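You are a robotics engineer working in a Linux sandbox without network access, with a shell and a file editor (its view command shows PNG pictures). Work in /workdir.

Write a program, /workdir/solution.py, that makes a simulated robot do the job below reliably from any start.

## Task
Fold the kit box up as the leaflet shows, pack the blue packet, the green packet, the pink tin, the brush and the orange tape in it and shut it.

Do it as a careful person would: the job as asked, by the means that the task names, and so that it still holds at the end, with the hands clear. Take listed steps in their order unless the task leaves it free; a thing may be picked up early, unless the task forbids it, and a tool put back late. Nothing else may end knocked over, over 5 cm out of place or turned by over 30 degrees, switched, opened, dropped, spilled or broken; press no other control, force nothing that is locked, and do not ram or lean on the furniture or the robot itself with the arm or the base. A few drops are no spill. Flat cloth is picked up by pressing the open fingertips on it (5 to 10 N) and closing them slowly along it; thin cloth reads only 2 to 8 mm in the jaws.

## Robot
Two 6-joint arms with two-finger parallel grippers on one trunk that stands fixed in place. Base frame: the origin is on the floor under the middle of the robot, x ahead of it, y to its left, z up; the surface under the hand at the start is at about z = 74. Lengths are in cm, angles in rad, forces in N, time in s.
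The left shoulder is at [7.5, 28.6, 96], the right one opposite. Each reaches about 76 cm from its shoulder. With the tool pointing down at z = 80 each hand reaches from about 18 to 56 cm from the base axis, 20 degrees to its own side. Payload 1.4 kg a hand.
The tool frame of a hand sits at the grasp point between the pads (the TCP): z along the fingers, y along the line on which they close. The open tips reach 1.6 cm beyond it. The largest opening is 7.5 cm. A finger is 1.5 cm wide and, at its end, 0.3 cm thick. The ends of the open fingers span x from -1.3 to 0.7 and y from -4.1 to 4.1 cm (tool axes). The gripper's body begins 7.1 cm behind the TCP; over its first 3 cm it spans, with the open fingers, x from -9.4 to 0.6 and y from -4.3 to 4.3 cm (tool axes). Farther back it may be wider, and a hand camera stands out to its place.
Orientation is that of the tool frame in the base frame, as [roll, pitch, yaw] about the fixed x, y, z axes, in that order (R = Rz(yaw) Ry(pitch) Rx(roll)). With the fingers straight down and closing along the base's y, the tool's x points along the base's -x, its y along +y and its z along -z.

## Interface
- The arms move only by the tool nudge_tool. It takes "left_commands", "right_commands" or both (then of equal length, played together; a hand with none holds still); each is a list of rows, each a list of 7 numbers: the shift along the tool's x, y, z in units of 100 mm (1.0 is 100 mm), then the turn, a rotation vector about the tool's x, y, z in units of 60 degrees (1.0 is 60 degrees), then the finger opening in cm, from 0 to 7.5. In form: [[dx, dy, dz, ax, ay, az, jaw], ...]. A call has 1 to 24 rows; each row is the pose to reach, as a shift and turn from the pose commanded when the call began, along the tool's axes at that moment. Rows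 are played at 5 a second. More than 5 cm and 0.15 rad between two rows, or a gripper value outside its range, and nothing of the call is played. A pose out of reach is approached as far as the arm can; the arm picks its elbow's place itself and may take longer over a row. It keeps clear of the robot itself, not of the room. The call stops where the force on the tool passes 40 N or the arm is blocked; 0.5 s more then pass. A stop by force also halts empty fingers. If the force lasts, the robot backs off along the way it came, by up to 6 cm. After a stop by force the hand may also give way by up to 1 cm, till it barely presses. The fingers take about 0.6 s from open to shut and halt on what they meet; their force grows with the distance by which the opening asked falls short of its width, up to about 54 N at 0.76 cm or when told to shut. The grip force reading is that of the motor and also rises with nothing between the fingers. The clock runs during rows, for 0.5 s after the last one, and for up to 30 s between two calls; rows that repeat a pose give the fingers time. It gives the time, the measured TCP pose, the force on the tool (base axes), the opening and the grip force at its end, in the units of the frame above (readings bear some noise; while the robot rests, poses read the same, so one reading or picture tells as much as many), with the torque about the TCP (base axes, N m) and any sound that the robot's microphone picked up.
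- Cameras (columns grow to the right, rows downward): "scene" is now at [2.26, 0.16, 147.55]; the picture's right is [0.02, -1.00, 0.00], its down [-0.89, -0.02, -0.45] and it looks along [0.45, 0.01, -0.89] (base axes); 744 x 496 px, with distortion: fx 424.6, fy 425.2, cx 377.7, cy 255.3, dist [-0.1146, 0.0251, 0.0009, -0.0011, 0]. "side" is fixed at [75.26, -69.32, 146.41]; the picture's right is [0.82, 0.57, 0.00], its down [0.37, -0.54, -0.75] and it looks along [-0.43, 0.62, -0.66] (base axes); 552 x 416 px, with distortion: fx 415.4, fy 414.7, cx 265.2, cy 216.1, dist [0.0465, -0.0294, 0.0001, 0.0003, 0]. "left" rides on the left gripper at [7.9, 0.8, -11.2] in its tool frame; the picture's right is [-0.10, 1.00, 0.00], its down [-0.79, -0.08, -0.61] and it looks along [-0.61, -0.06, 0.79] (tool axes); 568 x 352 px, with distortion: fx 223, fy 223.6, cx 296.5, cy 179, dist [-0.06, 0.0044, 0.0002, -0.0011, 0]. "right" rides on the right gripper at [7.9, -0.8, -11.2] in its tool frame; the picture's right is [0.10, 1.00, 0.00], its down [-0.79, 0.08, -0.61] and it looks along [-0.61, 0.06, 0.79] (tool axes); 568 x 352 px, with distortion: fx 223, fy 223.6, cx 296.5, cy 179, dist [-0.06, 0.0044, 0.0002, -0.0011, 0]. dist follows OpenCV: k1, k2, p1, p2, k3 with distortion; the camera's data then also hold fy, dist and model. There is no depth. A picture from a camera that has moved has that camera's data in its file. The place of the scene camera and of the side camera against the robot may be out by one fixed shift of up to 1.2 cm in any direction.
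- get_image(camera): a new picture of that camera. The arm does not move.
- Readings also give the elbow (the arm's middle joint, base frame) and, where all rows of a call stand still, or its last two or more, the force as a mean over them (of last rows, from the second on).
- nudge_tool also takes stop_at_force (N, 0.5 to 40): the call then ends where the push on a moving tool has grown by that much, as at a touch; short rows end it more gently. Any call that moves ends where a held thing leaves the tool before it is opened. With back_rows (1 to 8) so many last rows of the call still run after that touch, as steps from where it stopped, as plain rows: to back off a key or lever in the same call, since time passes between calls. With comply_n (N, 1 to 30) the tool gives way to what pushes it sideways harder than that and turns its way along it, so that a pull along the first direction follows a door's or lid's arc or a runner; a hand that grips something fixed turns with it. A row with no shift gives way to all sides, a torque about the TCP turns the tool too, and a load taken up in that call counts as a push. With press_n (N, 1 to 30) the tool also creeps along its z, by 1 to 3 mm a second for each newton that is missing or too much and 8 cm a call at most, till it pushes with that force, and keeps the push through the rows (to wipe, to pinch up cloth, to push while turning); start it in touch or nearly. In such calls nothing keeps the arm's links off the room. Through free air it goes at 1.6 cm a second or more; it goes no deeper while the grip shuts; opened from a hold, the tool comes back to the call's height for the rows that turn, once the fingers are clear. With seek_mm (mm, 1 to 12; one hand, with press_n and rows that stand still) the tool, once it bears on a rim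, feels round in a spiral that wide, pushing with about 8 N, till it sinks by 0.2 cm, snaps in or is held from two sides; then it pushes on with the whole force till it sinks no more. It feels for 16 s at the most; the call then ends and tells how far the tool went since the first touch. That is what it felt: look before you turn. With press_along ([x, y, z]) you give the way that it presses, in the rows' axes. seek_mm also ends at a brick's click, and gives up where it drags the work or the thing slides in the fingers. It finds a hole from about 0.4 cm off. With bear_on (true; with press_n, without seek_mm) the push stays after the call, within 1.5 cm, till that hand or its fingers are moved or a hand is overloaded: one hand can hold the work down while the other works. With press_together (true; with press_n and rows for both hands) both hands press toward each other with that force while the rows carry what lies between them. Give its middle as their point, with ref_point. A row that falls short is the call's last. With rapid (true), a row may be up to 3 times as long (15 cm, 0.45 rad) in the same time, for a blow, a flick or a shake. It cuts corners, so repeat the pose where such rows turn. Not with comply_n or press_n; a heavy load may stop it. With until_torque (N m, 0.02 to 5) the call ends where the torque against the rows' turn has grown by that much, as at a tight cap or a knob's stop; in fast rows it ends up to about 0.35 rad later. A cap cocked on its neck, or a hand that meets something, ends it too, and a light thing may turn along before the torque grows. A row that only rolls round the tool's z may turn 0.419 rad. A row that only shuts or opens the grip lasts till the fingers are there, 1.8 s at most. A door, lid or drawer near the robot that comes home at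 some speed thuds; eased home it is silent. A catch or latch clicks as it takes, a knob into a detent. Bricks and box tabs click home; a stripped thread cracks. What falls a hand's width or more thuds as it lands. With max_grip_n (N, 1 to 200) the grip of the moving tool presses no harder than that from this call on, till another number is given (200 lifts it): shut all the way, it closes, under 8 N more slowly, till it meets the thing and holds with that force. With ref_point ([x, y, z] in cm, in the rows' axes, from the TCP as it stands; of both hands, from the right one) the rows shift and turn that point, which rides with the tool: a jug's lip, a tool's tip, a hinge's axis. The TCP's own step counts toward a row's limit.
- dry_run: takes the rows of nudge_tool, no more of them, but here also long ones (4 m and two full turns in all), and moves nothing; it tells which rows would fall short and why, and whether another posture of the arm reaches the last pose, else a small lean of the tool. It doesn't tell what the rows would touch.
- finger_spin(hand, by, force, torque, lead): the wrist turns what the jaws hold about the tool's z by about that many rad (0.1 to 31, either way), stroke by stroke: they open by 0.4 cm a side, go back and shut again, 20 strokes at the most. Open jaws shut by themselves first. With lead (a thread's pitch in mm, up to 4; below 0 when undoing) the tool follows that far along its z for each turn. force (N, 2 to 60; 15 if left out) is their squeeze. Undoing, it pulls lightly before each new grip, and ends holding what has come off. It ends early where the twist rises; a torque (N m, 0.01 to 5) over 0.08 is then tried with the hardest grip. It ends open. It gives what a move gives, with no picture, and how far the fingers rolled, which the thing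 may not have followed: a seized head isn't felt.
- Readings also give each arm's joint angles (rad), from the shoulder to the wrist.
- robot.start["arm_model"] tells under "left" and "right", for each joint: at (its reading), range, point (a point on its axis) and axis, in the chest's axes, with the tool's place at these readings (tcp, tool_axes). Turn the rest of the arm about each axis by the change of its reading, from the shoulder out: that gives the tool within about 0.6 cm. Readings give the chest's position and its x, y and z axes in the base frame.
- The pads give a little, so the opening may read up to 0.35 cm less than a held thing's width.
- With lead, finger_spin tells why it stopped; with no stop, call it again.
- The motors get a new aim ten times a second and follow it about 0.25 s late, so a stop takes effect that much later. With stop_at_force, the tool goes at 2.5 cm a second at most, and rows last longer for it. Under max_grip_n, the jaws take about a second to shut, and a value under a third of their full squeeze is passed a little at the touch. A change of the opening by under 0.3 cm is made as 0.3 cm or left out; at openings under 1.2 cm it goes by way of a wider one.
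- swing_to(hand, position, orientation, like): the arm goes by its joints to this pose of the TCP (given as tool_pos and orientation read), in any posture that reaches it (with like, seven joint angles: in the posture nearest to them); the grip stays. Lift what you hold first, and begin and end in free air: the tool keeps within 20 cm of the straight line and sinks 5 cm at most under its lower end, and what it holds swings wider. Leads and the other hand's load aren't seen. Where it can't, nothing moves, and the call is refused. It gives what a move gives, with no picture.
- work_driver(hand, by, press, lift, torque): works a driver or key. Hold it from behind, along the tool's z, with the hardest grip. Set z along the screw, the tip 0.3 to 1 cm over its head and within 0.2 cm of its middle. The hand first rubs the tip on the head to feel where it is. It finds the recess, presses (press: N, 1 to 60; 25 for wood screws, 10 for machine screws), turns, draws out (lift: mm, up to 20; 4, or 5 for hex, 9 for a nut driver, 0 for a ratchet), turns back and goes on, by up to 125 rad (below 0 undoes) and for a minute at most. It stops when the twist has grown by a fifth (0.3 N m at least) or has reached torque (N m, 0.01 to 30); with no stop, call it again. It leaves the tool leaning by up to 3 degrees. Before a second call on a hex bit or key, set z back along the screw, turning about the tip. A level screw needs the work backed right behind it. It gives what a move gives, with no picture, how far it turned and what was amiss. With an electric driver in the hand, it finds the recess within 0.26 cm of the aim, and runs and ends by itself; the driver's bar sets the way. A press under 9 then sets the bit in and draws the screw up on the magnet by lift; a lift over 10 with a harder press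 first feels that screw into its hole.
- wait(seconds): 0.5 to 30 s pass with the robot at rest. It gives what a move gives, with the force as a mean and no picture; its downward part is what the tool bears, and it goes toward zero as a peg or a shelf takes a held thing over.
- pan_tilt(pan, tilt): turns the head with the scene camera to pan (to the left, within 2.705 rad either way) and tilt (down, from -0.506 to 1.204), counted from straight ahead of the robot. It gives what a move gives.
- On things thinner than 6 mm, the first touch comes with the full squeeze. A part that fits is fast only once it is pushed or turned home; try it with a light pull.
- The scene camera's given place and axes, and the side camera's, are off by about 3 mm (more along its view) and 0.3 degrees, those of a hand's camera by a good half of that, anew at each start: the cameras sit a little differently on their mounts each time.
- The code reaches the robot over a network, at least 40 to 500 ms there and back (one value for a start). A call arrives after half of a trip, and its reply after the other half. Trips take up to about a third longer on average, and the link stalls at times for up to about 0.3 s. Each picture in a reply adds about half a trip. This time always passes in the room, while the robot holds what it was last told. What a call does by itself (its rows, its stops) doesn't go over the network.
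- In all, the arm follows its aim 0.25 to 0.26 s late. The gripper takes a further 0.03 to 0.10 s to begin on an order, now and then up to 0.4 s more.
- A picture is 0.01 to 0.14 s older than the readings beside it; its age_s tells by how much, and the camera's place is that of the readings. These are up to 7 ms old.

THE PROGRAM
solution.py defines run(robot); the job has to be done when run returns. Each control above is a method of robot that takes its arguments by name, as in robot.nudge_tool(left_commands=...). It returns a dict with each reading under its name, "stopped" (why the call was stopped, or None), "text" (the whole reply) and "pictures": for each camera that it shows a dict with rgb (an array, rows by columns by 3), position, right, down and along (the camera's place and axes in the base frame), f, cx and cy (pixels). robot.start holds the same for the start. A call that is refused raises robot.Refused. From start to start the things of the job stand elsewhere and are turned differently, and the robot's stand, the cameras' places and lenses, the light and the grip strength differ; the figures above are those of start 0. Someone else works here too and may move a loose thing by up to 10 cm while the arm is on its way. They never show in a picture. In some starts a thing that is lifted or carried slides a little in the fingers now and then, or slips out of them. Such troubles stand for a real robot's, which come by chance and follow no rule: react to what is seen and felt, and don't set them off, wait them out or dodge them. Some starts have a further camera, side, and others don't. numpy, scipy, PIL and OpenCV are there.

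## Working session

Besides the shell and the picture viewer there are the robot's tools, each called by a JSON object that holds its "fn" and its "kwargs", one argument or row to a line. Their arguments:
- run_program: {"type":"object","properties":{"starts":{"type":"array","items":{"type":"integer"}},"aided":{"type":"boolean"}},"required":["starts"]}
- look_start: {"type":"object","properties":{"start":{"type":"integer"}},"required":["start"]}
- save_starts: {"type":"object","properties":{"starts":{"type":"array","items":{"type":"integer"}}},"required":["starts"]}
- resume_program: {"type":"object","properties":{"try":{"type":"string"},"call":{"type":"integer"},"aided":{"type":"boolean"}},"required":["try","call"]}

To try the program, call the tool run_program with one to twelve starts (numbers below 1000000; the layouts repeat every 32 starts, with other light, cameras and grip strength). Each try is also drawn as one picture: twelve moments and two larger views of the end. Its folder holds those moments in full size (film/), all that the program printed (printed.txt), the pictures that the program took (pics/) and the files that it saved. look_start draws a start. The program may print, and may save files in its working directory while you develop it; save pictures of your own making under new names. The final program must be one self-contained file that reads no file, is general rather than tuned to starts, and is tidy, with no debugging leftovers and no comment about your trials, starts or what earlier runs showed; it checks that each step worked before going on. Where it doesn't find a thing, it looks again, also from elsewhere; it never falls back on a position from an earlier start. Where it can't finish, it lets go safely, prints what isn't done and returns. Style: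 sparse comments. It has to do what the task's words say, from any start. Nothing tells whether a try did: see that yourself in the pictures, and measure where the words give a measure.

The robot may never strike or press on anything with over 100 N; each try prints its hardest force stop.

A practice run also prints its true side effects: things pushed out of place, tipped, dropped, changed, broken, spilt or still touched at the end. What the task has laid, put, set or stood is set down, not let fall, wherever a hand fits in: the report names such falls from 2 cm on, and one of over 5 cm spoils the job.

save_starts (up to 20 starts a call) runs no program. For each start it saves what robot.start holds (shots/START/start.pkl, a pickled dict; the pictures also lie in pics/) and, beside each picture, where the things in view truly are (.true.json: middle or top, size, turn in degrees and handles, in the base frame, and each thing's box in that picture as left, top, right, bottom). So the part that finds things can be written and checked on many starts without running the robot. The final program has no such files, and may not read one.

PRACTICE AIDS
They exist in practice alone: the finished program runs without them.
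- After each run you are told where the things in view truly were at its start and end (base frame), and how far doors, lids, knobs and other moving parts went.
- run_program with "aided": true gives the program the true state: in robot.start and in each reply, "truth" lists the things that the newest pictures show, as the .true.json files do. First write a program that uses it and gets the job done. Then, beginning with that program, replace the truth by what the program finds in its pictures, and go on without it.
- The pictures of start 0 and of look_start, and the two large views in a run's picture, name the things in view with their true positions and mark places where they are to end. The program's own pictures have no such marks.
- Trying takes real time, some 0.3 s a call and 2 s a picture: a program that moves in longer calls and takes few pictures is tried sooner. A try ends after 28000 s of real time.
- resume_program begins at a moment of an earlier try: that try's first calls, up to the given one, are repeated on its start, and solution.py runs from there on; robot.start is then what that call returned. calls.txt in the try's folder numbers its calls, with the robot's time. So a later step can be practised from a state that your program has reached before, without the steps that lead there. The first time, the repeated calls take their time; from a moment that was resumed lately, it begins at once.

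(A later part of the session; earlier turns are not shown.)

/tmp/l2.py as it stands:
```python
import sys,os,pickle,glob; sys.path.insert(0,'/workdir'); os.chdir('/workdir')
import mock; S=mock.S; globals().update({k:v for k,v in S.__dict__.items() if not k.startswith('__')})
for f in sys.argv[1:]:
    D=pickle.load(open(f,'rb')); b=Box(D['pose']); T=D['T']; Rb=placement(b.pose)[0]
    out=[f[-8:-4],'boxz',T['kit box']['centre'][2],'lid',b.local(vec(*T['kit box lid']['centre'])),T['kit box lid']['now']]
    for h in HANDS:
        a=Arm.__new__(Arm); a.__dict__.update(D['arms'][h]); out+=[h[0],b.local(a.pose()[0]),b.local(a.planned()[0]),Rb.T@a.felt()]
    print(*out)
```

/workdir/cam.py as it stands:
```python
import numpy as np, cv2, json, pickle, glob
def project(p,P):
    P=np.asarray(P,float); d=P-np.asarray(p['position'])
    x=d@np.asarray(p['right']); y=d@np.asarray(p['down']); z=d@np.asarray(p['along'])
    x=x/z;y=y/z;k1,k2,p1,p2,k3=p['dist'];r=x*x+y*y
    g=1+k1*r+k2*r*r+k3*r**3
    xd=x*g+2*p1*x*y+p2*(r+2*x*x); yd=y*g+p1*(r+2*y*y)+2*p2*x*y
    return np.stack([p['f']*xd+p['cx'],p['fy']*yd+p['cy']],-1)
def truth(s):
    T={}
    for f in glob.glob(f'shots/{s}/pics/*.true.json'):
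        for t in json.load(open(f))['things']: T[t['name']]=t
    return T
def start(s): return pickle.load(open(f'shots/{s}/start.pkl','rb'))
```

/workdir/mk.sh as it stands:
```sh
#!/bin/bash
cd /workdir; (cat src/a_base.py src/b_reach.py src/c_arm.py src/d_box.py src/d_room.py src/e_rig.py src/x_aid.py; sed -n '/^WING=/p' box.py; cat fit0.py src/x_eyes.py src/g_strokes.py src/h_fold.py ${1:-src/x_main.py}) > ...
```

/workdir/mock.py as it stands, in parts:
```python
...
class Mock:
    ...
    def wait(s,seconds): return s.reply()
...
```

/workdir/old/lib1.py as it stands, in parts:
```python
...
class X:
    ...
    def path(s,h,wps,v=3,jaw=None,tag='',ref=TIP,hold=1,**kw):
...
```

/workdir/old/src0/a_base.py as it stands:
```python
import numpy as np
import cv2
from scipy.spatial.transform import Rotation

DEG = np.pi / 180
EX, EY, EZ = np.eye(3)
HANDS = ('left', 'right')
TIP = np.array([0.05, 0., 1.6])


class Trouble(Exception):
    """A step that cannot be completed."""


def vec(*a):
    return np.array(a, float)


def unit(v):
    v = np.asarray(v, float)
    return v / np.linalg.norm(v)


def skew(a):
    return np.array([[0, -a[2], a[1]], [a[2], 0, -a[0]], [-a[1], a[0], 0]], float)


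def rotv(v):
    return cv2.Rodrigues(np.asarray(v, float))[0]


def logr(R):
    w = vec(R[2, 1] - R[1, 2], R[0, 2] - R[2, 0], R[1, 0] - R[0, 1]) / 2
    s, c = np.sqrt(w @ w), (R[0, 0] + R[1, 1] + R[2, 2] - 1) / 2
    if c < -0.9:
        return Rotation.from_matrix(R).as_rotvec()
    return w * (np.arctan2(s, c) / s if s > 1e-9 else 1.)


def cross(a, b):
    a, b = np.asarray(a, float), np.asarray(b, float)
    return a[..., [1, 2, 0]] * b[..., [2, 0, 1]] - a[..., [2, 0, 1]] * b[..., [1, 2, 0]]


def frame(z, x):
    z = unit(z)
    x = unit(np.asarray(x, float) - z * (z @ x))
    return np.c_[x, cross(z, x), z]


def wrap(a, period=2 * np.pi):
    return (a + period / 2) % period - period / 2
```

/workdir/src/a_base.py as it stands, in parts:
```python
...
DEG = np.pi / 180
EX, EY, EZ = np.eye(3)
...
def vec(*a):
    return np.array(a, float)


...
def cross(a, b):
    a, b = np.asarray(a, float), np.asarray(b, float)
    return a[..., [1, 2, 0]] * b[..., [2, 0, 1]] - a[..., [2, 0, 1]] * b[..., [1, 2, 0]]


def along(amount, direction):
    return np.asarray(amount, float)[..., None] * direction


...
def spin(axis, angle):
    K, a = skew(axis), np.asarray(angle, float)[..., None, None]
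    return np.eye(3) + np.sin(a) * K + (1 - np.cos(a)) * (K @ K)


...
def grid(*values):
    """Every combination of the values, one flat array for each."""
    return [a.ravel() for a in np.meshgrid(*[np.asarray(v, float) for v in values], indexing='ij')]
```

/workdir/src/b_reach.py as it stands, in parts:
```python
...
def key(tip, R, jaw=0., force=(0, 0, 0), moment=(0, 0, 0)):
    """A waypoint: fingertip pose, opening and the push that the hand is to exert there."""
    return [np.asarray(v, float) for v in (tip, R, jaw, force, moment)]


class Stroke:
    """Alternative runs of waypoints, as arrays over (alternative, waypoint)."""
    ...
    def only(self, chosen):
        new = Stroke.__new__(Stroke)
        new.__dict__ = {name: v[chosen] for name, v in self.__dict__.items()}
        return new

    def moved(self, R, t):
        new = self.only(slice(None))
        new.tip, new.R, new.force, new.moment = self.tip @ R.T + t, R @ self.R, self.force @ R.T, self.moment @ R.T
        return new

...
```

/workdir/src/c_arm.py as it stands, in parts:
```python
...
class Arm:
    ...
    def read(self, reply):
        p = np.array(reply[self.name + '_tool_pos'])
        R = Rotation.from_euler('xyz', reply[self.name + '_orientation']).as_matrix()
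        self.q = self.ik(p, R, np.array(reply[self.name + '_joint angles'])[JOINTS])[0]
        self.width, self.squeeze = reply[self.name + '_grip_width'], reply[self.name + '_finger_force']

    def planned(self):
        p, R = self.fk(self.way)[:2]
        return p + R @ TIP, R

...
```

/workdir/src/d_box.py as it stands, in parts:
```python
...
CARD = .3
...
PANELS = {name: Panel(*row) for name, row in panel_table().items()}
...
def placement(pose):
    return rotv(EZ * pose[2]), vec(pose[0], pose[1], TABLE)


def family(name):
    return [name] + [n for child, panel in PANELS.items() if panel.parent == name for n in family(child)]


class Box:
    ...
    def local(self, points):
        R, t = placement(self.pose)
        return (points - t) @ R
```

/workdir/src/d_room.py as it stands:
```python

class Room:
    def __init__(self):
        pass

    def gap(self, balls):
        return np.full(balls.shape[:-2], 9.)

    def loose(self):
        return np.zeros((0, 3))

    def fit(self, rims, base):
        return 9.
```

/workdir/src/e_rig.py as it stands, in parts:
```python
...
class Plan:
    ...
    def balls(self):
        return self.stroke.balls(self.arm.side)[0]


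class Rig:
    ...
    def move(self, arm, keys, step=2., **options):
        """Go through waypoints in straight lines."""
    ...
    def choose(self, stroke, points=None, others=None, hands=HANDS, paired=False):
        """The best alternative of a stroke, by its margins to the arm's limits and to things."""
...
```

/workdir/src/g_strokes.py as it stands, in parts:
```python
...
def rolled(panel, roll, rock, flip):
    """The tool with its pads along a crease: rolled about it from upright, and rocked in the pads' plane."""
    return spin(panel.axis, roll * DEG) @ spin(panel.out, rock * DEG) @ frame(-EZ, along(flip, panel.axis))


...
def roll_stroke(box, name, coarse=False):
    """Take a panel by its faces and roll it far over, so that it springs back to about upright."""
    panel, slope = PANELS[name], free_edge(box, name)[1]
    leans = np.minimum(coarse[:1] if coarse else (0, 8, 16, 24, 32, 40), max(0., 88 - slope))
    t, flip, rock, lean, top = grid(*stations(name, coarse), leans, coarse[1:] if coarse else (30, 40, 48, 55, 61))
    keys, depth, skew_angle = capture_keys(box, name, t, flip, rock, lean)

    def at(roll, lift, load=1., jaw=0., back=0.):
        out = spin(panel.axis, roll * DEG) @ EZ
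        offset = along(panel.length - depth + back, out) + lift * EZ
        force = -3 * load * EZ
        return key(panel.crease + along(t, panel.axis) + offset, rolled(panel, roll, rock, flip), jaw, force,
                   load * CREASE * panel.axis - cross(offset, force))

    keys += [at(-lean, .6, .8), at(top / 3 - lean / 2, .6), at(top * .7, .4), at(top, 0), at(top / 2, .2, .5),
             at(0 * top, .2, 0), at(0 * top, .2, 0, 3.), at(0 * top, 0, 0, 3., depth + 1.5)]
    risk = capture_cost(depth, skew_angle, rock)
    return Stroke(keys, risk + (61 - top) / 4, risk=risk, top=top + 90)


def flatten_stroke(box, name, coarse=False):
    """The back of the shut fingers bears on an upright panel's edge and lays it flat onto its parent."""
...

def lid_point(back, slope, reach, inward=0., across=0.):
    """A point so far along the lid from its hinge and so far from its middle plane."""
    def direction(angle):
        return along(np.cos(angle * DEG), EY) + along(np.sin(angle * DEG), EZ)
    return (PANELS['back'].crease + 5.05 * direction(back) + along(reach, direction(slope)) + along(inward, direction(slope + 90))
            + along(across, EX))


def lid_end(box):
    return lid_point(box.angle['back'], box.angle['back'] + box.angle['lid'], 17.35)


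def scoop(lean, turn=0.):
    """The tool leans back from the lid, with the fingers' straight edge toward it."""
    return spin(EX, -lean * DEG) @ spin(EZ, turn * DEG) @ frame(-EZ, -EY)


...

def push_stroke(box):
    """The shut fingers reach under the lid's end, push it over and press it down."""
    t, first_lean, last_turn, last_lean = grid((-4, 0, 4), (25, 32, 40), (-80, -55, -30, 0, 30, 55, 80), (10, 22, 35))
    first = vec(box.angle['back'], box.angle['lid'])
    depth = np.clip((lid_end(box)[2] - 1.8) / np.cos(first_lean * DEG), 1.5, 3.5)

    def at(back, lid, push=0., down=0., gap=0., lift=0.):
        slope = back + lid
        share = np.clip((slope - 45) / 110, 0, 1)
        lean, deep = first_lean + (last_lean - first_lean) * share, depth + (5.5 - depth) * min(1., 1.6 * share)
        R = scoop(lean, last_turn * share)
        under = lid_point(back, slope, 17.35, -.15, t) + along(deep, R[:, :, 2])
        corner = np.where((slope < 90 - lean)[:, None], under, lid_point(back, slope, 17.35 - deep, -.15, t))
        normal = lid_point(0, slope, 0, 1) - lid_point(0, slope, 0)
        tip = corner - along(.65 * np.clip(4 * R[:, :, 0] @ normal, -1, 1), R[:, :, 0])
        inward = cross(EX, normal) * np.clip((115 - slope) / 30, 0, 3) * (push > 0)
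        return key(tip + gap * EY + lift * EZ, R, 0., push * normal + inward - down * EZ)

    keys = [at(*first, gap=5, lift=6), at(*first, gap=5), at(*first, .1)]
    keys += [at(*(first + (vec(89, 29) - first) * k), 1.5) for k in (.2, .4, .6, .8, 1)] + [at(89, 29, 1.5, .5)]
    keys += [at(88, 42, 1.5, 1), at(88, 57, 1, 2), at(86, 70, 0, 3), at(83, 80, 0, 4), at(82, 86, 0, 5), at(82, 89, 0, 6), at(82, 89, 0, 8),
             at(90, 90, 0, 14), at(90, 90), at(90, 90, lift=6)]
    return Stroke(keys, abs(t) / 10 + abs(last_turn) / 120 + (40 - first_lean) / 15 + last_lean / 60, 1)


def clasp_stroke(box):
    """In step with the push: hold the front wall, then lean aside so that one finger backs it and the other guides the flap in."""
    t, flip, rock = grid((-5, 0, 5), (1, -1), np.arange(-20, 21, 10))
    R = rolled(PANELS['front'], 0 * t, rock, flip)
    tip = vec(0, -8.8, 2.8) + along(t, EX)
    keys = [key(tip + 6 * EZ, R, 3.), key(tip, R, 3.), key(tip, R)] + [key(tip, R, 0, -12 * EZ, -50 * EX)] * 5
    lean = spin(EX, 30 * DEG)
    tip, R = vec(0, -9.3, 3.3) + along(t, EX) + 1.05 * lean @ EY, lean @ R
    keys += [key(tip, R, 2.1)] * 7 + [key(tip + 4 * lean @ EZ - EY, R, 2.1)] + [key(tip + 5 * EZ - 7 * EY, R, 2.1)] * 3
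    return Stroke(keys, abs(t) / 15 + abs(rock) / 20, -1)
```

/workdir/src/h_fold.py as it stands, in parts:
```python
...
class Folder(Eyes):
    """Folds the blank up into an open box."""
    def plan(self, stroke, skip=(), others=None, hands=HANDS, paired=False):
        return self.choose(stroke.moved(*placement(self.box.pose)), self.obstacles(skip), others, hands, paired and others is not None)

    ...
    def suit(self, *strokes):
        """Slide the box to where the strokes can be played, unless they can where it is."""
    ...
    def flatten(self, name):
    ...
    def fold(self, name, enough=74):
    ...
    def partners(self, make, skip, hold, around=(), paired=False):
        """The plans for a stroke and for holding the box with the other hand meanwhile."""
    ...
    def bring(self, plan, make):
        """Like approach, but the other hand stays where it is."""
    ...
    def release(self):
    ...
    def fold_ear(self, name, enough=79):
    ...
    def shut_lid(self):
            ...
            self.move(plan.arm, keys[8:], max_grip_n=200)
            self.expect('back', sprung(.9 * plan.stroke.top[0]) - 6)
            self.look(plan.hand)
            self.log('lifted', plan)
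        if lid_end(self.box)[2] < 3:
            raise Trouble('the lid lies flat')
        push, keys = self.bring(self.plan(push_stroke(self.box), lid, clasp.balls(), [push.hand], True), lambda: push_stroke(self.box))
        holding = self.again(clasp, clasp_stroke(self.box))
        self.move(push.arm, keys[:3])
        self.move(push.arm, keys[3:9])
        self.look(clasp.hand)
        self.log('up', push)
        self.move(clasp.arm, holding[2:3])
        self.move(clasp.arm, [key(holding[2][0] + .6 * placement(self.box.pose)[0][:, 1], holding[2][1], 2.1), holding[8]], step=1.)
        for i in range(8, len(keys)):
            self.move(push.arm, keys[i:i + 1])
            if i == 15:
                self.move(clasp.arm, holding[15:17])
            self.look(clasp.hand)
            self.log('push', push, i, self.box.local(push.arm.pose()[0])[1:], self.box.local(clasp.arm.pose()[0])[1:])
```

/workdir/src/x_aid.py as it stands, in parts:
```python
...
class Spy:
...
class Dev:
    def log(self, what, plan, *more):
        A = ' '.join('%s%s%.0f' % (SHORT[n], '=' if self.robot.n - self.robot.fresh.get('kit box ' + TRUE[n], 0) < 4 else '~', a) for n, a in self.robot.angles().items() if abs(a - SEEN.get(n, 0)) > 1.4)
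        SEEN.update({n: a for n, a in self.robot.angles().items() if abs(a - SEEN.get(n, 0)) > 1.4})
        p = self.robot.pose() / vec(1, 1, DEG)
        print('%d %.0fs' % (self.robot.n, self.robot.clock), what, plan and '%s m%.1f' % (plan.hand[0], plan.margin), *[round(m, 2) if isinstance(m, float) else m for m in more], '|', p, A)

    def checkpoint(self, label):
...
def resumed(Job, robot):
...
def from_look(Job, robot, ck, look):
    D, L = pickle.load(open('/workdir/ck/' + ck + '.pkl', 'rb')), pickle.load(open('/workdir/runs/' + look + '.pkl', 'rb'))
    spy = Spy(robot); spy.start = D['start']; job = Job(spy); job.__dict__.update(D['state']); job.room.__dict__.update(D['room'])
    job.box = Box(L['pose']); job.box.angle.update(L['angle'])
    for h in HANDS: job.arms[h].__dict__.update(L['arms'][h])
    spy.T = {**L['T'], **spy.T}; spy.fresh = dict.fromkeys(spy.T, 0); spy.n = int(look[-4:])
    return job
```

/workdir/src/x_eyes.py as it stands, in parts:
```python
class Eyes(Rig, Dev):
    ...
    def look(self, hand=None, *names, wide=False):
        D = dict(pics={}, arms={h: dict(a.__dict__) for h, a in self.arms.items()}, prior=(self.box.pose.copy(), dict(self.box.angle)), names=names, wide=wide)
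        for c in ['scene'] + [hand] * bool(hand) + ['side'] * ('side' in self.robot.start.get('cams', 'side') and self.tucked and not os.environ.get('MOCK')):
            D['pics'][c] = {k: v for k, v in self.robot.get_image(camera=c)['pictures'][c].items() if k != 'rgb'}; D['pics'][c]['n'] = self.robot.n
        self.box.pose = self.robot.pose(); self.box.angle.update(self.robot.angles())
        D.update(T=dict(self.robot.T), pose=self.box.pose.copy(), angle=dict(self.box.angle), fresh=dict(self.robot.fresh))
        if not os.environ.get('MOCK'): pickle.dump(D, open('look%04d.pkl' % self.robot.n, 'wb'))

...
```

{"fn": "resume_program", "kwargs": {
  "try": "053_start27",
  "call": 685,
  "aided": true
}}

```text
start 27: the program ran to its end; ended at 1248 s after 84 calls; force stops 0; side effects: wj kit lid is still touched; picture: runs/058_start27/film.png
truly, at the start (base frame, cm): kit box middle [44.3, -5.6, 74.1], turned 5.0 degrees; blue packet middle [36.0, -42.2, 74.9], turned -77.0 degrees; kit box inside top [44.3, -5.4, 74.3], turned 5.0 degrees; green packet middle [52.5, -47.4, 74.9], turned 61.0 degrees; pink tin middle [57.8, -34.0, 74.8], turned 19.0 degrees; brush middle [42.0, 37.0, 74.9], turned -46.0 degrees; orange tape middle [62.8, 32.6, 74.9], turned -150.0 degrees; kit box lid flap middle [41.6, 28.0, 74.1], turned to 0.0 degrees (shut 90.0, open 0.0); kit box left lid wing middle [30.8, 16.7, 74.1], turned to 0.0 degrees (shut 90.0, open 0.0); kit box lid middle [42.5, 17.3, 74.1], turned to 0.0 degrees (shut 90.0, open 0.0); kit box left front ear middle [32.6, -18.3, 74.1], turned to -0.0 degrees (shut 90.0, open 0.0); kit box inner wall middle [45.7, -23.0, 74.1], turned to -0.0 degrees (shut 90.0, open 0.0); kit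 box right lid wing middle [54.1, 18.6, 74.1], turned to 0.0 degrees (shut 90.0, open 0.0); kit box wall top middle [45.4, -20.1, 74.1], turned to -0.0 degrees (shut 90.0, open 0.0); kit box left back ear middle [30.7, 5.1, 74.1], turned to 0.0 degrees (shut 90.0, open 0.0)
truly, at the end (base frame, cm): kit box middle [38.4, -6.5, 74.1], turned 7.0 degrees; blue packet middle [36.0, -42.2, 74.9], turned -77.0 degrees; kit box inside top [38.4, -6.3, 74.3], turned 7.0 degrees; green packet middle [52.5, -47.4, 74.9], turned 61.0 degrees; pink tin middle [57.8, -34.0, 74.8], turned 19.0 degrees; brush middle [42.0, 37.0, 74.9], turned -46.0 degrees; orange tape middle [62.8, 32.6, 74.9], turned -150.0 degrees; kit box lid middle [38.1, -4.0, 83.9], turned to 63.8 degrees (shut 90.0, open 0.0); kit box wall top middle [39.5, -15.2, 79.3], turned to 78.6 degrees (shut 90.0, open 0.0); kit box lid flap middle [39.1, -12.2, 86.8], turned to 92.5 degrees (shut 90.0, open 0.0); kit box front wall middle [39.5, -15.6, 76.7], turned to 89.6 degrees (shut 90.0, open 0.0); kit box inner wall middle [39.5, -14.9, 76.9], turned to 100.5 degrees (shut 90.0, open 0.0); kit box left lid wing middle [28.7, -6.5, 82.5], turned to 90.9 degrees (shut 90.0, open 0.0); kit box right lid wing middle [47.8, -4.2, 82.5], turned to 92.3 degrees (shut 90.0, open 0.0); kit box back wall middle [37.3, 2.9, 76.7], turned to 83.2 degrees (shut 90.0, open 0.0); kit box left side middle [28.3, -7.7, 76.7], turned to 89.6 degrees (shut 90.0, open 0.0)
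truly, parts that move: kit box lid flap turns from 90 (shut) to 0 (open) degrees: 0 at the start, 0 to 112.5 on the way, 92.5 at the end; kit box left lid wing turns from 90 (shut) to 0 (open) degrees: 0 at the start, 0 to 92.2 on the way, 90.9 at the end; kit box lid turns from 90 (shut) to 0 (open) degrees: 0 at the start, -1.9 to 94.2 on the way, 63.8 at the end; kit box left front ear turns from 90 (shut) to 0 (open) degrees: -0 at the start, -0 to -0 on the way, -0 at the end; kit box inner wall turns from 90 (shut) to 0 (open) degrees: -0 at the start, -0 to 101.6 on the way, 100.5 at the end; kit box right lid wing turns from 90 (shut) to 0 (open) degrees: 0 at the start, 0 to 92.6 on the way, 92.3 at the end; kit box wall top turns from 90 (shut) to 0 (open) degrees: -0 at the start, -0 to 81 on the way, 78.6 at the end; kit box left back ear turns from 90 (shut) to 0 (open) degrees: 0 at the start, 0 to 87.2 on the way, 84 at the end
704 1198s lift l m2.1 [66.] 0.29 | [38.  -2.7  8. ] fro=90 top=81 inn=99 bac~60 lid=3 fla=92 s+=90 fe+~90 be+~83 w+~93 s-=89 fe-~90 be-=87 w-=91
708 1202s lifted l m2.1 | [38.  -2.7  8. ] top=79 inn=101 bac~14 lid=-2 be-=84
718 1217s up l m1.7 | [38.  -2.7  8. ] bac~90 lid=25
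724 1223s push l m1.7 8 [ 5.7 15.4] [-7.9  3.4] | [38.2 -3.8  7. ] lid=20
728 1225s push l m1.7 9 [ 4.  13.8] [-7.9  3.4] | [38.1 -3.8  7. ] lid=32
732 1226s push l m1.7 10 [ 1.6 11.4] [-7.9  3.4] | [38.1 -3.7  7. ] lid=51
736 1228s push l m1.7 11 [0.8 9.4] [-7.9  3.5] | [38.1 -3.6  7. ] lid=64
740 1230s push l m1.7 12 [0.3 8.4] [-8.   3.4] | [38.1 -3.5  7. ] lid=71 fla=100
744 1231s push l m1.7 13 [-0.  7.] [-8.1  3.3] | [38.1 -3.5  7. ] lid=80 fla=110
748 1232s push l m1.7 14 [-0.1  6.2] [-8.   3.3] | [38.1 -3.5  7. ] lid=86 fla=112
753 1236s push l m1.7 15 [0.2 5.3] [-14.8   8.7] | [37.8 -3.3  7. ] bac=88 lid=94 fla=92
757 1237s push l m1.7 16 [-0.2  5.2] [-14.8   8.8] | [37.8 -3.3  7. ] bac=90 lid=92 fla=96
761 1239s push l m1.7 17 [-2.5  5.8] [-14.8   8.9] | [37.8 -3.3  7. ] bac=96 lid=88 fla=92
765 1241s push l m1.7 18 [ 0.9 11.2] [-11.6   8.9] | [38.4 -6.5  7. ] bac=83 lid=64
769 1248s end None | [38.4 -6.5  7. ]
```

```bash
cd /workdir; ls runs/058_start27/pics | grep png | tail -30 | tr '\n' ' '; cat > /tmp/crop.py <<'EOF'
import sys, cv2, numpy as np
out, cols, sc, box = sys.argv[1], int(sys.argv[2]), float(sys.argv[3]), [int(a) for a in sys.argv[4].split(',')]
ims = []
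for f in sys.argv[5:]:
    im = cv2.resize(cv2.imread(f)[box[1]:box[3], box[0]:box[2]], None, fx=sc, fy=sc, interpolation=cv2.INTER_CUBIC)
    cv2.putText(im, f.split('/')[-1], (3, 14), 0, .5, (0, 255, 255)); ims.append(im)
while len(ims) % cols: ims.append(0 * ims[0])
cv2.imwrite(out, np.vstack([np.hstack(ims[i:i + cols]) for i in range(0, len(ims), cols)]))
EOF
python3 /tmp/crop.py v/p.png 4 2.6 160,100,340,250 $(ls runs/058_start27/pics/*_side.png | tail -9 | head -8); python3 /tmp/l2.py $(ls runs/058_start27/look07[3-6]*.pkl) | cut -c1-200
```

```text
795_scene.png 796_right.png 797_side.png 799_scene.png 800_right.png 801_side.png 803_scene.png 804_right.png 805_side.png 807_scene.png 808_right.png 809_side.png 811_scene.png 812_right.png 813_side.png 816_scene.png 817_right.png 818_side.png 820_scene.png 821_right.png 822_side.png 824_scene.png 825_right.png 826_side.png 828_scene.png 829_right.png 830_side.png 832_scene.png 833_right.png 834_side.png 0732 boxz 74.1 lid [-0.   2.3 10.6] 51.4 l [ 0.2  1.6 11.4] [ 0.3  1.3 12. ] [ 0.4 -2.2 -6.1] r [ 0.  -7.9  3.4] [ 0.2 -7.4  3.8] [-0.1  0.9  0.5]
0736 boxz 74.1 lid [-0.   1.3  9. ] 64.2 l [0.1 0.8 9.4] [ 0.3  0.1 10.1] [ 0.1 -1.6 -5.8] r [ 0.  -7.9  3.5] [ 0.2 -7.5  3.8] [-0.1  1.  -0.2]
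0740 boxz 74.1 lid [0.  0.9 8. ] 70.8 l [0.  0.3 8.4] [ 0.2 -0.5  8.7] [ 0.1 -2.6 -8.3] r [-0.  -8.   3.4] [ 0.1 -7.6  3.8] [-0.3  0.9  0.1]
0744 boxz 74.1 lid [-0.   0.5  6.6] 80.3 l [ 0. -0.  7.] [ 0.1 -0.8  7.7] [-0.1 -1.8 -7.1] r [-0.  -8.1  3.3] [ 0.1 -7.6  3.8] [-0.2  0.9  0.6]
0748 boxz 74.1 lid [-0.   0.6  5.9] 85.6 l [ 0.  -0.1  6.2] [ 0.  -1.1  7.2] [-0.3 -1.8 -7.7] r [-0.  -8.   3.3] [ 0.1 -7.6  3.8] [-0.3  0.9  0.3]
0753 boxz 74.1 lid [-0.   0.7  4.9] 94.2 l [-0.   0.2  5.3] [ 0.3 -1.3  7.2] [-0.5 -0.7 -5.9] r [  0.4 -14.8   8.7] [  0.5 -14.8   8.8] [ 0.2  0.1 -0.3]
0757 boxz 74.1 lid [-0.1  0.4  4.9] 91.8 l [-0.1 -0.2  5.2] [ 0.1 -2.5  5.4] [ -0.6  -4.1 -19.4] r [  0.5 -14.8   8.8] [  0.5 -14.8   8.8] [ 0.1  0.4 -0.8]
0761 boxz 74.1 lid [ 0.3 -2.   5.6] 87.6 l [ 0.4 -2.5  5.8] [ 0.1 -2.5  5.4] [ 0.2 -2.1 -4.9] r [  0.5 -14.8   8.9] [  0.5 -14.8   8.8] [ 0.1  0.4 -0.8]
0765 boxz 74.1 lid [0.  2.5 9.9] 64.1 l [ 0.1  0.9 11.2] [-0.1  0.8 11.4] [ 0.1 -2.  -4.5] r [  0.3 -11.6   8.9] [  0.3 -11.6   8.8] [ 0.1  0.4 -0.9]
0769 boxz 74.1 lid [0.  2.5 9.9] 63.8 l [ 0.1  0.9 11.2] [-0.1  0.8 11.4] [ 0.1 -2.  -4.5] r [  0.3 -11.6   8.9] [  0.3 -11.6   8.8] [ 0.1  0.4 -0.9]
```

View /workdir/v/p.png

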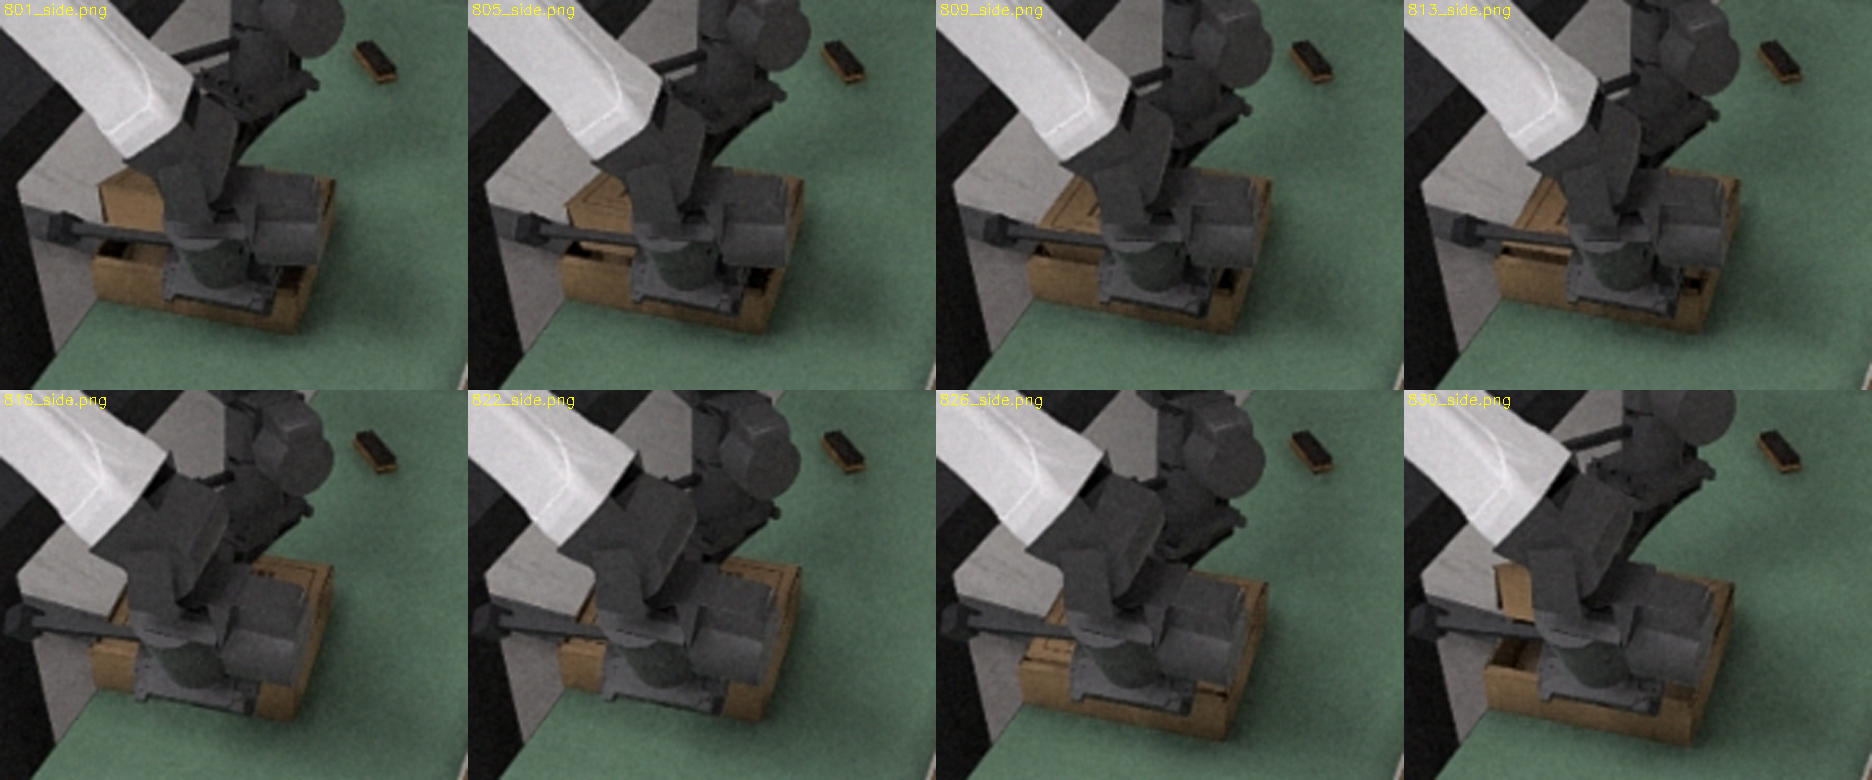

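```bash
cd /workdir; cat > /tmp/probe.py <<'EOF'

def run(robot):
    job, at = resumed(Folder, robot)
    job.look('right'); job.log('begin', None)
    job.shut_lid()
    for arm in job.arms.values():
        tip, R = arm.planned()
        job.move(arm, [key(tip + 6 * EZ, R, arm.jaw)])
    for k in range(2):
        job.robot.wait(seconds=15); job.look('right'); job.log('end', None)
EOF
./mk.sh /tmp/probe.py; grep -n "checkpoint\|roll" runs/051_start27/printed.txt | cut -c1-200
```

```text
2:rolling the front wall over: the panel is not between the fingers
3:rolling the front wall over: the panel is not between the fingers
12:checkpoint front call 509
16:545 927s roll l m0.3 wing+ [151.] 0.22 | [36.5 -7.4 17. ] w+=78
22:590 1006s roll l m1.9 wing- [145.] 0.22 | [42.2 -8.9  5. ] w-=75
24:613 1048s roll l m0.2 flap [151.] 0.18 | [42.9 -8.1  6. ] fla=79 be+=74
25:checkpoint flaps call 614
33:checkpoint flat2 call 657
39:checkpoint lift call 685
57:checkpoint push call 746
```

{"fn": "resume_program", "kwargs": {
  "try": "051_start27",
  "call": 614,
  "aided": true
}}

```text
start 27: the program crashed; ended at 1163 s after 100 calls; force stops 1, the hardest at 40 N; side effects: wj kit lid is still touched; picture: runs/059_start27/film.png
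truly, at the start (base frame, cm): kit box middle [44.3, -5.6, 74.1], turned 5.0 degrees; blue packet middle [36.0, -42.2, 74.9], turned -77.0 degrees; kit box inside top [44.3, -5.4, 74.3], turned 5.0 degrees; green packet middle [52.5, -47.4, 74.9], turned 61.0 degrees; pink tin middle [57.8, -34.0, 74.8], turned 19.0 degrees; brush middle [42.0, 37.0, 74.9], turned -46.0 degrees; orange tape middle [62.8, 32.6, 74.9], turned -150.0 degrees; kit box lid flap middle [41.6, 28.0, 74.1], turned to 0.0 degrees (shut 90.0, open 0.0); kit box left lid wing middle [30.8, 16.7, 74.1], turned to 0.0 degrees (shut 90.0, open 0.0); kit box lid middle [42.5, 17.3, 74.1], turned to 0.0 degrees (shut 90.0, open 0.0); kit box left front ear middle [32.6, -18.3, 74.1], turned to -0.0 degrees (shut 90.0, open 0.0); kit box inner wall middle [45.7, -23.0, 74.1], turned to -0.0 degrees (shut 90.0, open 0.0); kit box right lid wing middle [54.1, 18.6, 74.1], turned to 0.0 degrees (shut 90.0, open 0.0); kit box wall top middle [45.4, -20.1, 74.1], turned to -0.0 degrees (shut 90.0, open 0.0); kit box left back ear middle [30.7, 5.1, 74.1], turned to 0.0 degrees (shut 90.0, open 0.0)
truly, at the end (base frame, cm): kit box middle [42.0, -22.4, 74.1], turned 25.0 degrees; blue packet middle [36.0, -42.2, 74.9], turned -77.0 degrees; kit box inside top [41.9, -22.2, 74.3], turned 25.0 degrees; green packet middle [52.5, -47.4, 74.9], turned 61.0 degrees; pink tin middle [57.8, -34.0, 74.8], turned 19.0 degrees; brush middle [42.0, 37.0, 74.9], turned -46.0 degrees; orange tape middle [62.8, 32.6, 74.9], turned -150.0 degrees; kit box lid middle [36.3, -10.4, 87.0], turned to 23.0 degrees (shut 90.0, open 0.0); kit box right lid wing middle [46.4, -7.7, 87.7], turned to 72.5 degrees (shut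 90.0, open 0.0); kit box back wall middle [37.5, -12.9, 76.3], turned to 57.9 degrees (shut 90.0, open 0.0); kit box left back ear middle [31.5, -17.4, 76.8], turned to 86.7 degrees (shut 90.0, open 0.0); kit box left lid wing middle [27.8, -16.5, 87.7], turned to 72.7 degrees (shut 90.0, open 0.0); kit box right back ear middle [44.8, -11.1, 76.8], turned to 86.7 degrees (shut 90.0, open 0.0); kit box left side middle [32.7, -26.8, 76.7], turned to 88.4 degrees (shut 90.0, open 0.0); kit box lid flap middle [36.6, -11.0, 96.3], turned to 78.4 degrees (shut 90.0, open 0.0); kit box wall top middle [45.7, -30.4, 79.3], turned to 78.3 degrees (shut 90.0, open 0.0)
truly, parts that move: kit box lid flap turns from 90 (shut) to 0 (open) degrees: 0 at the start, 0 to 151.6 on the way, 78.4 at the end; kit box left lid wing turns from 90 (shut) to 0 (open) degrees: 0 at the start, 0 to 143.9 on the way, 72.7 at the end; kit box lid turns from 90 (shut) to 0 (open) degrees: 0 at the start, -1.8 to 40.6 on the way, 23 at the end; kit box left front ear turns from 90 (shut) to 0 (open) degrees: -0 at the start, -0 to 91.1 on the way, 89.6 at the end; kit box inner wall turns from 90 (shut) to 0 (open) degrees: -0 at the start, -0.1 to 111.1 on the way, 100.8 at the end; kit box right lid wing turns from 90 (shut) to 0 (open) degrees: 0 at the start, 0 to 151.1 on the way, 72.5 at the end; kit box wall top turns from 90 (shut) to 0 (open) degrees: -0 at the start, -0 to 95.1 on the way, 78.3 at the end; kit box left back ear turns from 90 (shut) to 0 (open) degrees: 0 at the start, 0 to 106 on the way, 86.7 at the end
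resumed /workdir/ck/051_start27_flaps.pkl
617 1049s begin None | [42.9 -8.1  6. ] fro~90 top~79 inn~100 fla=79 s+=90 fe+~90 be+=74 w+=78 s-=90 fe-~90 be-=83 w-=75
628 1064s slide r m6.5 [42.9 -8.1  0.1] [36.9 -2.1  0.1] | [37.  -2.5  6. ] 
645 1093s ear l m0.8 back ear+ [170.] 0.32 | [37.2 -2.2  7. ] s+=92 be+=86
664 1124s lift l m2.7 [66.] 0.29 | [37.3 -2.7  7. ] bac~59 lid=4 be-=87 w-=89
668 1127s lifted l m2.7 | [37.3 -2.7  7. ] inn=102 bac~14 lid=-2 be-=84 w-=75
678 1142s up l m2.0 | [37.3 -2.7  7. ] bac~90 lid=25
684 1148s push l m2.0 8 [ 5.8 15.3] [-7.9  3.5] | [37.6 -3.8  6. ] lid=20
688 1150s push l m2.0 9 [ 4.  13.9] [-7.9  3.5] | [37.6 -3.8  6. ] lid=32
692 1152s push l m2.0 10 [ 2.7 13. ] [-7.8  3.5] | [37.7 -4.   6. ] lid=40
696 1153s push l m2.0 11 [ 2.5 12.9] [-7.8  3.5] | [37.7 -4.   6. ] 
700 1155s push l m2.0 12 [ 2.4 12.8] [-7.8  3.4] | [37.7 -4.   6. ] w+=72 w-=73
704 1156s push l m2.0 13 [ 2.5 12.3] [-7.8  3.4] | [37.7 -4.1  6. ] s-=88
708 1158s push l m2.0 14 [ 2.4 12.3] [-7.8  3.4] | [37.7 -4.1  6. ] 
713 1161s push l m2.0 15 [ 2.6 12.2] [-10.1   8.9] | [39. -8.  5.] be-=106
    714 stops so far: 1, the hardest at 40 N / stopped in row 3 (left hand): the force on the tool passed its limit at 40 N (the readings are from after the stop); the commanded pose is now the measured one
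Traceback (most recent call last):
  File "solution.py", line 1428, in run
    job.shut_lid()
    ~~~~~~~~~~~~^^
  File "solution.py", line 1419, in shut_lid
    self.move(push.arm, keys[i:i + 1])
    ~~~~~~~~~^^^^^^^^^^^^^^^^^^^^^^^^^
  File "solution.py", line 515, in move
    self.play(arm, arm.commands(track), jaws, **options)
    ~~~~~~~~~^^^^^^^^^^^^^^^^^^^^^^^^^^^^^^^^^^^^^^^^^^^
  File "solution.py", line 500, in play
    raise Trouble(f"the {arm.name} arm stopped: {reply['stopped'] or 'out of reach'}")
<run_path>.Trouble: the left arm stopped: stopped in row 3 (left hand): the force on the tool passed its limit at 40 N (the readings are from after the stop); the commanded pose is now the measured one
```

```bash
cd /workdir; cat > /tmp/e10.py <<'EOF'
from sys import path; path.append('/tmp'); from sub import *
g = open(G).read()
a = g.index("def push_stroke")
g = g[:a] + '''def push_stroke(box):
    """The shut fingers reach under the lid's end and push it over, till it is two thirds shut."""
    t, first_lean, last_turn, last_lean = grid((-5, 0, 5), (25, 32, 40), (-80, -55, -30, 0, 30, 55, 80), (15, 25, 35))
    first = vec(box.angle['back'], box.angle['lid'])
    upright = vec(118, 0) + max(29, first[1]) * vec(-1, 1)
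    depth = np.clip((lid_end(box)[2] - 1.8) / np.cos(first_lean * DEG), 1.5, 3.5)

    def at(back, lid, push=0., down=0., gap=0., lift=0.):
        slope = back + lid
        share = np.clip((slope - 45) / 100, 0, 1)
        lean = first_lean + (last_lean - first_lean) * share
        deep = depth + (5.5 - depth) * min(1., 1.5 * share) + max(0., slope - 118) / 10
        R = scoop(lean, last_turn * share)
        under = lid_point(back, slope, 17.35, -.15, t) + along(deep, R[:, :, 2])
        corner = np.where((slope < 90 - lean)[:, None], under, lid_point(back, slope, 17.35 - deep, -.15, t))
        tip = corner - along(.65 * np.clip(4 * R[:, :, 0] @ heading(slope + 90), -1, 1), R[:, :, 0])
        inward = -heading(slope) * np.clip((115 - slope) / 30, 0, 3) * (push > 0)
        return key(tip + gap * EY + lift * EZ, R, 0., push * heading(slope + 90) + inward - down * EZ)

    keys = [at(*first, gap=5, lift=6), at(*first, gap=5), at(*first, .1)]
    keys += [at(*(first + (upright - first) * k), 1.5 + k) for k in (.2, .4, .6, .8, 1)] + [at(*upright, 2.4)]
    keys += [at(89, 46, 2.5, .5), at(89, 58, 2.5, 1), at(89, 58, gap=5, lift=4)]
    return Stroke(keys, abs(t) / 20 + abs(last_turn) / 120 + (40 - first_lean) / 15 + (35 - last_lean) / 60, 1)


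def clasp_stroke(box):
    """In step with the push: hold the front wall, then lean out of the flap's way, still backing the wall, and leave."""
    t, flip, rock = grid((-5, 0, 5), (1, -1), np.arange(-20, 21, 10))
    R = rolled(PANELS['front'], 0 * t, rock, flip)
    tip = vec(0, -8.8, 2.8) + along(t, EX)
    keys = [key(tip + 6 * EZ, R, 3.), key(tip, R, 3.), key(tip, R)] + [key(tip, R, 0, -12 * EZ, -50 * EX)] * 5
    lean = spin(EX, 30 * DEG)
    tip, R = vec(0, -9.1, 3.3) + along(t, EX) + 1.05 * lean @ EY, lean @ R
    keys += [key(tip, R, 2.1)] * 2 + [key(tip + 4 * lean @ EZ - EY, R, 2.1), key(tip + 5 * EZ - 7 * EY, R, 2.1)]
    return Stroke(keys, abs(t) / 15 + abs(rock) / 20, -1)


def cap_stroke(box):
    """The open fingers straddle the lid's end: one bends the flap in behind the front wall, the other presses the lid home."""
    t, flip, rock, jaw = grid((-5, 0, 5), (1, -1), np.arange(-24, 25, 8), (4.2, 5.))
    rest, reach = min(box.angle['flap'], 90.), 2.9

    def astride(touch, end, lean, force, lift):
        middle = touch + along(end * jaw / 2, heading(lean)) + along(.65 * abs(np.sin(rock * DEG)) + lift, EZ)
        return key(middle + along(t, EX), rolled(PANELS['front'], -lean, rock, flip), jaw, force, cross(touch - middle, force))

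    def bending(lid, flap, down=2., lift=0.):
        slope, normal = 88 + lid, heading(178 + lid + flap)
        lean = np.arcsin(reach * np.sin(flap * DEG) / jaw) / DEG + slope - 180
        touch = lid_point(88, slope, 17.35) + reach * heading(slope + flap) - CARD / 2 * normal
        return astride(touch, 1, lean, (flap - rest) * .8 / reach * normal - down * EZ, lift)

    def pressing(lid, lean, down, lift=0.):
        return astride(lid_point(88, 88 + lid, 14, -CARD / 2), -1, lean + 0 * t, -down * EZ, lift)

    keys = [bending(58, rest, 0, 7), bending(58, rest, 0, 2), bending(64, rest)]
    keys += [bending(64 + 6 * k, rest + (104 - rest) * k, 1.) for k in (1 / 3, 2 / 3, 1)] + [bending(76, 104), bending(82, 98)]
    keys += [pressing(86, 12, 6), pressing(92, -5, 16), pressing(92, -5, 0), pressing(92, -5, 0, 7)]
    return Stroke(keys, abs(t) / 15 + abs(rock) / 20, -1)


def prop_stroke(box):
    """The shut fingers stand on the table against the back wall."""
    t, flip, rock, lean = grid((-4, 0, 4), (1, -1), np.arange(-24, 25, 8), (10, 17))
    R = rolled(PANELS['front'], lean, rock, flip)
    tip = along(t, EX) + along(9.7 + 5.2 * np.tan((19 - lean) * DEG), EY) + along(.65 * abs(np.sin(rock * DEG)), EZ)
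    keys = [key(tip + vec(0, 4, 9), R), key(tip + vec(0, 2.5, 1), R), key(tip + .7 * EZ, R), key(tip, R, 0, -18 * EZ)]
    return Stroke(keys + [key(tip, R), key(tip + vec(0, 3, 8), R)], abs(t) / 15 + abs(rock) / 20, 1)
'''
a, b = g.index("def lid_point"), g.index("def lid_end")
g = g[:a] + '''def heading(slope):
    return along(np.cos(slope * DEG), EY) + along(np.sin(slope * DEG), EZ)


def lid_point(back, slope, reach, inward=0., across=0.):
    """A point so far along the lid from its hinge and so far from its middle plane."""
    return (PANELS['back'].crease + 5.05 * heading(back) + along(reach, heading(slope)) + along(inward, heading(slope + 90))
            + along(across, EX))


''' + g[b:]
g = g.replace("coarse[1:] if coarse else (30, 40, 48, 55, 61))", "(28,) if name == 'flap' else coarse[1:] if coarse else (30, 40, 48, 55, 61))")
g = g.replace("risk + (61 - top) / 4, risk=risk", "risk + (top.max() - top) / 4, risk=risk")
open(G, 'w').write(g)
h = open(H).read()
a = h.index("        self.move(push.arm, keys[:3])")
h = h[:a] + '''        self.move(push.arm, keys[:3])
        self.move(push.arm, keys[3:9])
        self.look(clasp.hand)
        self.log('up', push)
        self.move(clasp.arm, holding[2:3])
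        self.move(clasp.arm, [key(holding[2][0] + .6 * placement(self.box.pose)[0][:, 1], holding[2][1], 2.1), holding[8]], step=1.)
        self.move(push.arm, keys[9:10])
        self.move(clasp.arm, holding[10:])
        self.move(push.arm, keys[10:11])
        self.look(clasp.hand)
        self.log('over', push, self.box.local(push.arm.pose()[0])[1:])
        self.cap(clasp.arm, push.arm, keys[11])

    def settle(self, arm, waypoint, direction, bias=0.):
        """Go to a waypoint against an unknown load; gives how far beyond it the arm had to aim."""
        for again in range(4):
            self.move(arm, [key(waypoint[0] + bias * direction, *waypoint[1:])], step=1.)
            miss = (waypoint[0] - arm.pose()[0]) @ direction
            if abs(miss) < .2:
                break
            bias = np.clip(bias + 1.3 * miss, -3, 3)
        return bias

    def cap(self, arm, other, away):
        stroke, v = cap_stroke(self.box).moved(*placement(self.box.pose)), placement(self.box.pose)[0][:, 1]
        there = other.balls()
        cap = self.choose(stroke, None, [there] * 3 + [there + 99] * 9, [arm.name], True)
        cap, keys = self.bring(cap, lambda: cap_stroke(self.box))
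        self.move(arm, keys[:3], step=1.)
        self.move(other, [away])
        self.look(other.name)
        self.log('took', cap, self.box.local(arm.pose()[0])[1:], self.box.local(keys[2][0])[1:])
        prop, propping = self.bring(self.plan(prop_stroke(self.box), PANELS, cap.balls(), [other.name]), lambda: prop_stroke(self.box))
        self.move(other, propping[:4], step=1.)
        bias = 0.
        for i in range(3, 11):
            if i < 7:
                bias = self.settle(arm, keys[i], v, bias)
            else:
                self.move(arm, [key(keys[i][0] + bias * (i == 7) * v, *keys[i][1:])], step=1.)
            self.look(other.name)
            self.log('cap', prop, i, bias, self.box.local(arm.pose()[0])[1:], self.box.local(keys[i][0])[1:], self.box.local(other.pose()[0])[1:])
        self.move(arm, keys[11:])
        self.move(other, propping[4:])
        self.look(other.name)
        self.log('shut', None)
'''
open(H, 'w').write(h)
EOF
python3 /tmp/e10.py; cat > /tmp/probe.py <<'EOF'

def run(robot):
    job = from_look(Folder, robot, '051_start27_front', '051_start27/look0590')
    job.tucked = True
    job.fold('flap', 48)
    for n in ('wing+', 'wing-'):
        job.release(); job.suit(flatten_stroke(job.box, n, True)); job.flatten(n)
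    job.release()
    for name in ('back ear+', 'back ear-'):
        job.fold_ear(name)
    job.release()
    job.checkpoint('ready')
    job.shut_lid()
    job.robot.wait(seconds=10); job.look('right'); job.log('end', None)
EOF
./mk.sh /tmp/probe.py; ls runs/051_start27/look059*; cat > /tmp/lid2.py <<'EOF'
import sys,os; sys.path.insert(0,'/workdir'); os.chdir('/workdir')
import mock; S=mock.S; globals().update({k:v for k,v in S.__dict__.items() if not k.startswith('__')})
m=mock.Mock(27); job=Folder(Spy(m))
for pose in ((38,-2.5,8),(44,-2,0),(40,-2,20),(40,0,-15),(48,-2,10)):
    job.box=b=Box(vec(*pose)*vec(1,1,DEG)); b.angle.update({n:90 for n in b.angle if n!='base'}); b.angle.update(back=14,lid=0,flap=58)
    push,clasp=job.partners(lambda:push_stroke(b),family('back'),lambda:clasp_stroke(b),family('front')+['front ear+','front ear-'],True)
    there=push.stroke.only([0]); k=push.stroke.balls(push.arm.side)[0][[10,22]]
    cap=job.choose(cap_stroke(b).moved(*placement(b.pose)),None,[k]*3+[k+99]*9,[clasp.hand],True)
    prop=job.plan(prop_stroke(b),PANELS,cap.balls(),[push.hand])
    print(pose,push.hand,push.margins,clasp.margins,cap.margins,prop.margins)
print(np.array([np.r_[b.local(k[0]),k[2],placement(b.pose)[0].T@k[3]] for k in cap.keys]))
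EOF
python3 /tmp/lid2.py
```

```text
runs/051_start27/look0590.pkl
runs/051_start27/look0593.pkl
(38, -2.5, 8) left [ 2.8  7.   6.2  3.8 18.5  9.   6.8 14.5] [ 8.1  6.4  4.7 15.6 24.1  9.  15.  10.1  7.3] [ 4.6 -1.6  5.5 19.9 20.   9.  18.5  0.4] [ 15.2   2.7   6.2  11.5  17.2   9.   13.3 198.    2.3]
(44, -2, 0) left [ 6.9  7.   6.6  3.8 38.5  9.   6.8 14.5] [ 4.   6.4  4.8 15.6 33.5  9.  15.3 10.1  7.3] [ 1.1 -1.6  5.6 19.9 30.1  9.  18.8  0.4] [  7.    2.7   6.4  11.5  33.5   9.   13.  198.    2.3]
(40, -2, 20) left [ 2.5  7.   5.6  3.8  3.8  9.   7.1 13.3] [ 3.4  6.4  4.7 15.6 32.5  9.  14.5 10.1  7.7] [ 2.2 -1.6  5.5 19.9 27.3  9.  17.9  2.7] [ 17.    2.7   6.1  11.5  15.4   9.   13.5 198.    2.3]
(40, 0, -15) left [ 2.6  6.7  6.3  7.  30.4  9.   8.5 10.6] [ 9.   6.4  4.4 15.6 16.2  9.  16.  10.1  7.7] [ 3.7 -1.6  5.  19.9 16.2  9.  19.3  0.5] [  5.7   2.7   6.3  11.5  33.1   9.   12.6 198.    2.3]
(48, -2, 10) left [ 4.2  7.   6.5  3.8 34.1  9.   7.3 14.5] [ 3.6  6.4  4.7 15.6 34.9  9.  14.8  9.   5.8] [ 0.1 -1.6  5.5 19.5 36.7  9.  19.2 -0.2] [  6.7   2.7   6.5  11.5  36.1   9.   13.2 198.    2.5]
[[ -0.   -5.7  21.1   4.2   0.    0.    0. ]
 [ -0.   -5.7  16.1   4.2   0.    0.    0. ]
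 [  0.   -6.5  12.5   4.2   0.    0.   -2. ]
 [  0.   -6.3  11.5   4.2   0.    3.1  -3.9]
 [  0.   -5.9  10.6   4.2   0.    7.6  -4.6]
 [  0.   -5.3   9.7   4.2   0.   12.6  -2.8]
 [ -0.   -5.7   8.2   4.2  -0.   12.7  -2.4]
 [  0.   -6.3   6.6   4.2   0.   11.   -2.4]
 [ -0.   -6.6   6.6   4.2   0.    0.   -6. ]
 [ -0.   -6.8   5.7   4.2   0.    0.  -16. ]
 [ -0.   -6.8   5.7   4.2   0.    0.    0. ]
 [ -0.   -6.8  12.7   4.2   0.    0.    0. ]]
```

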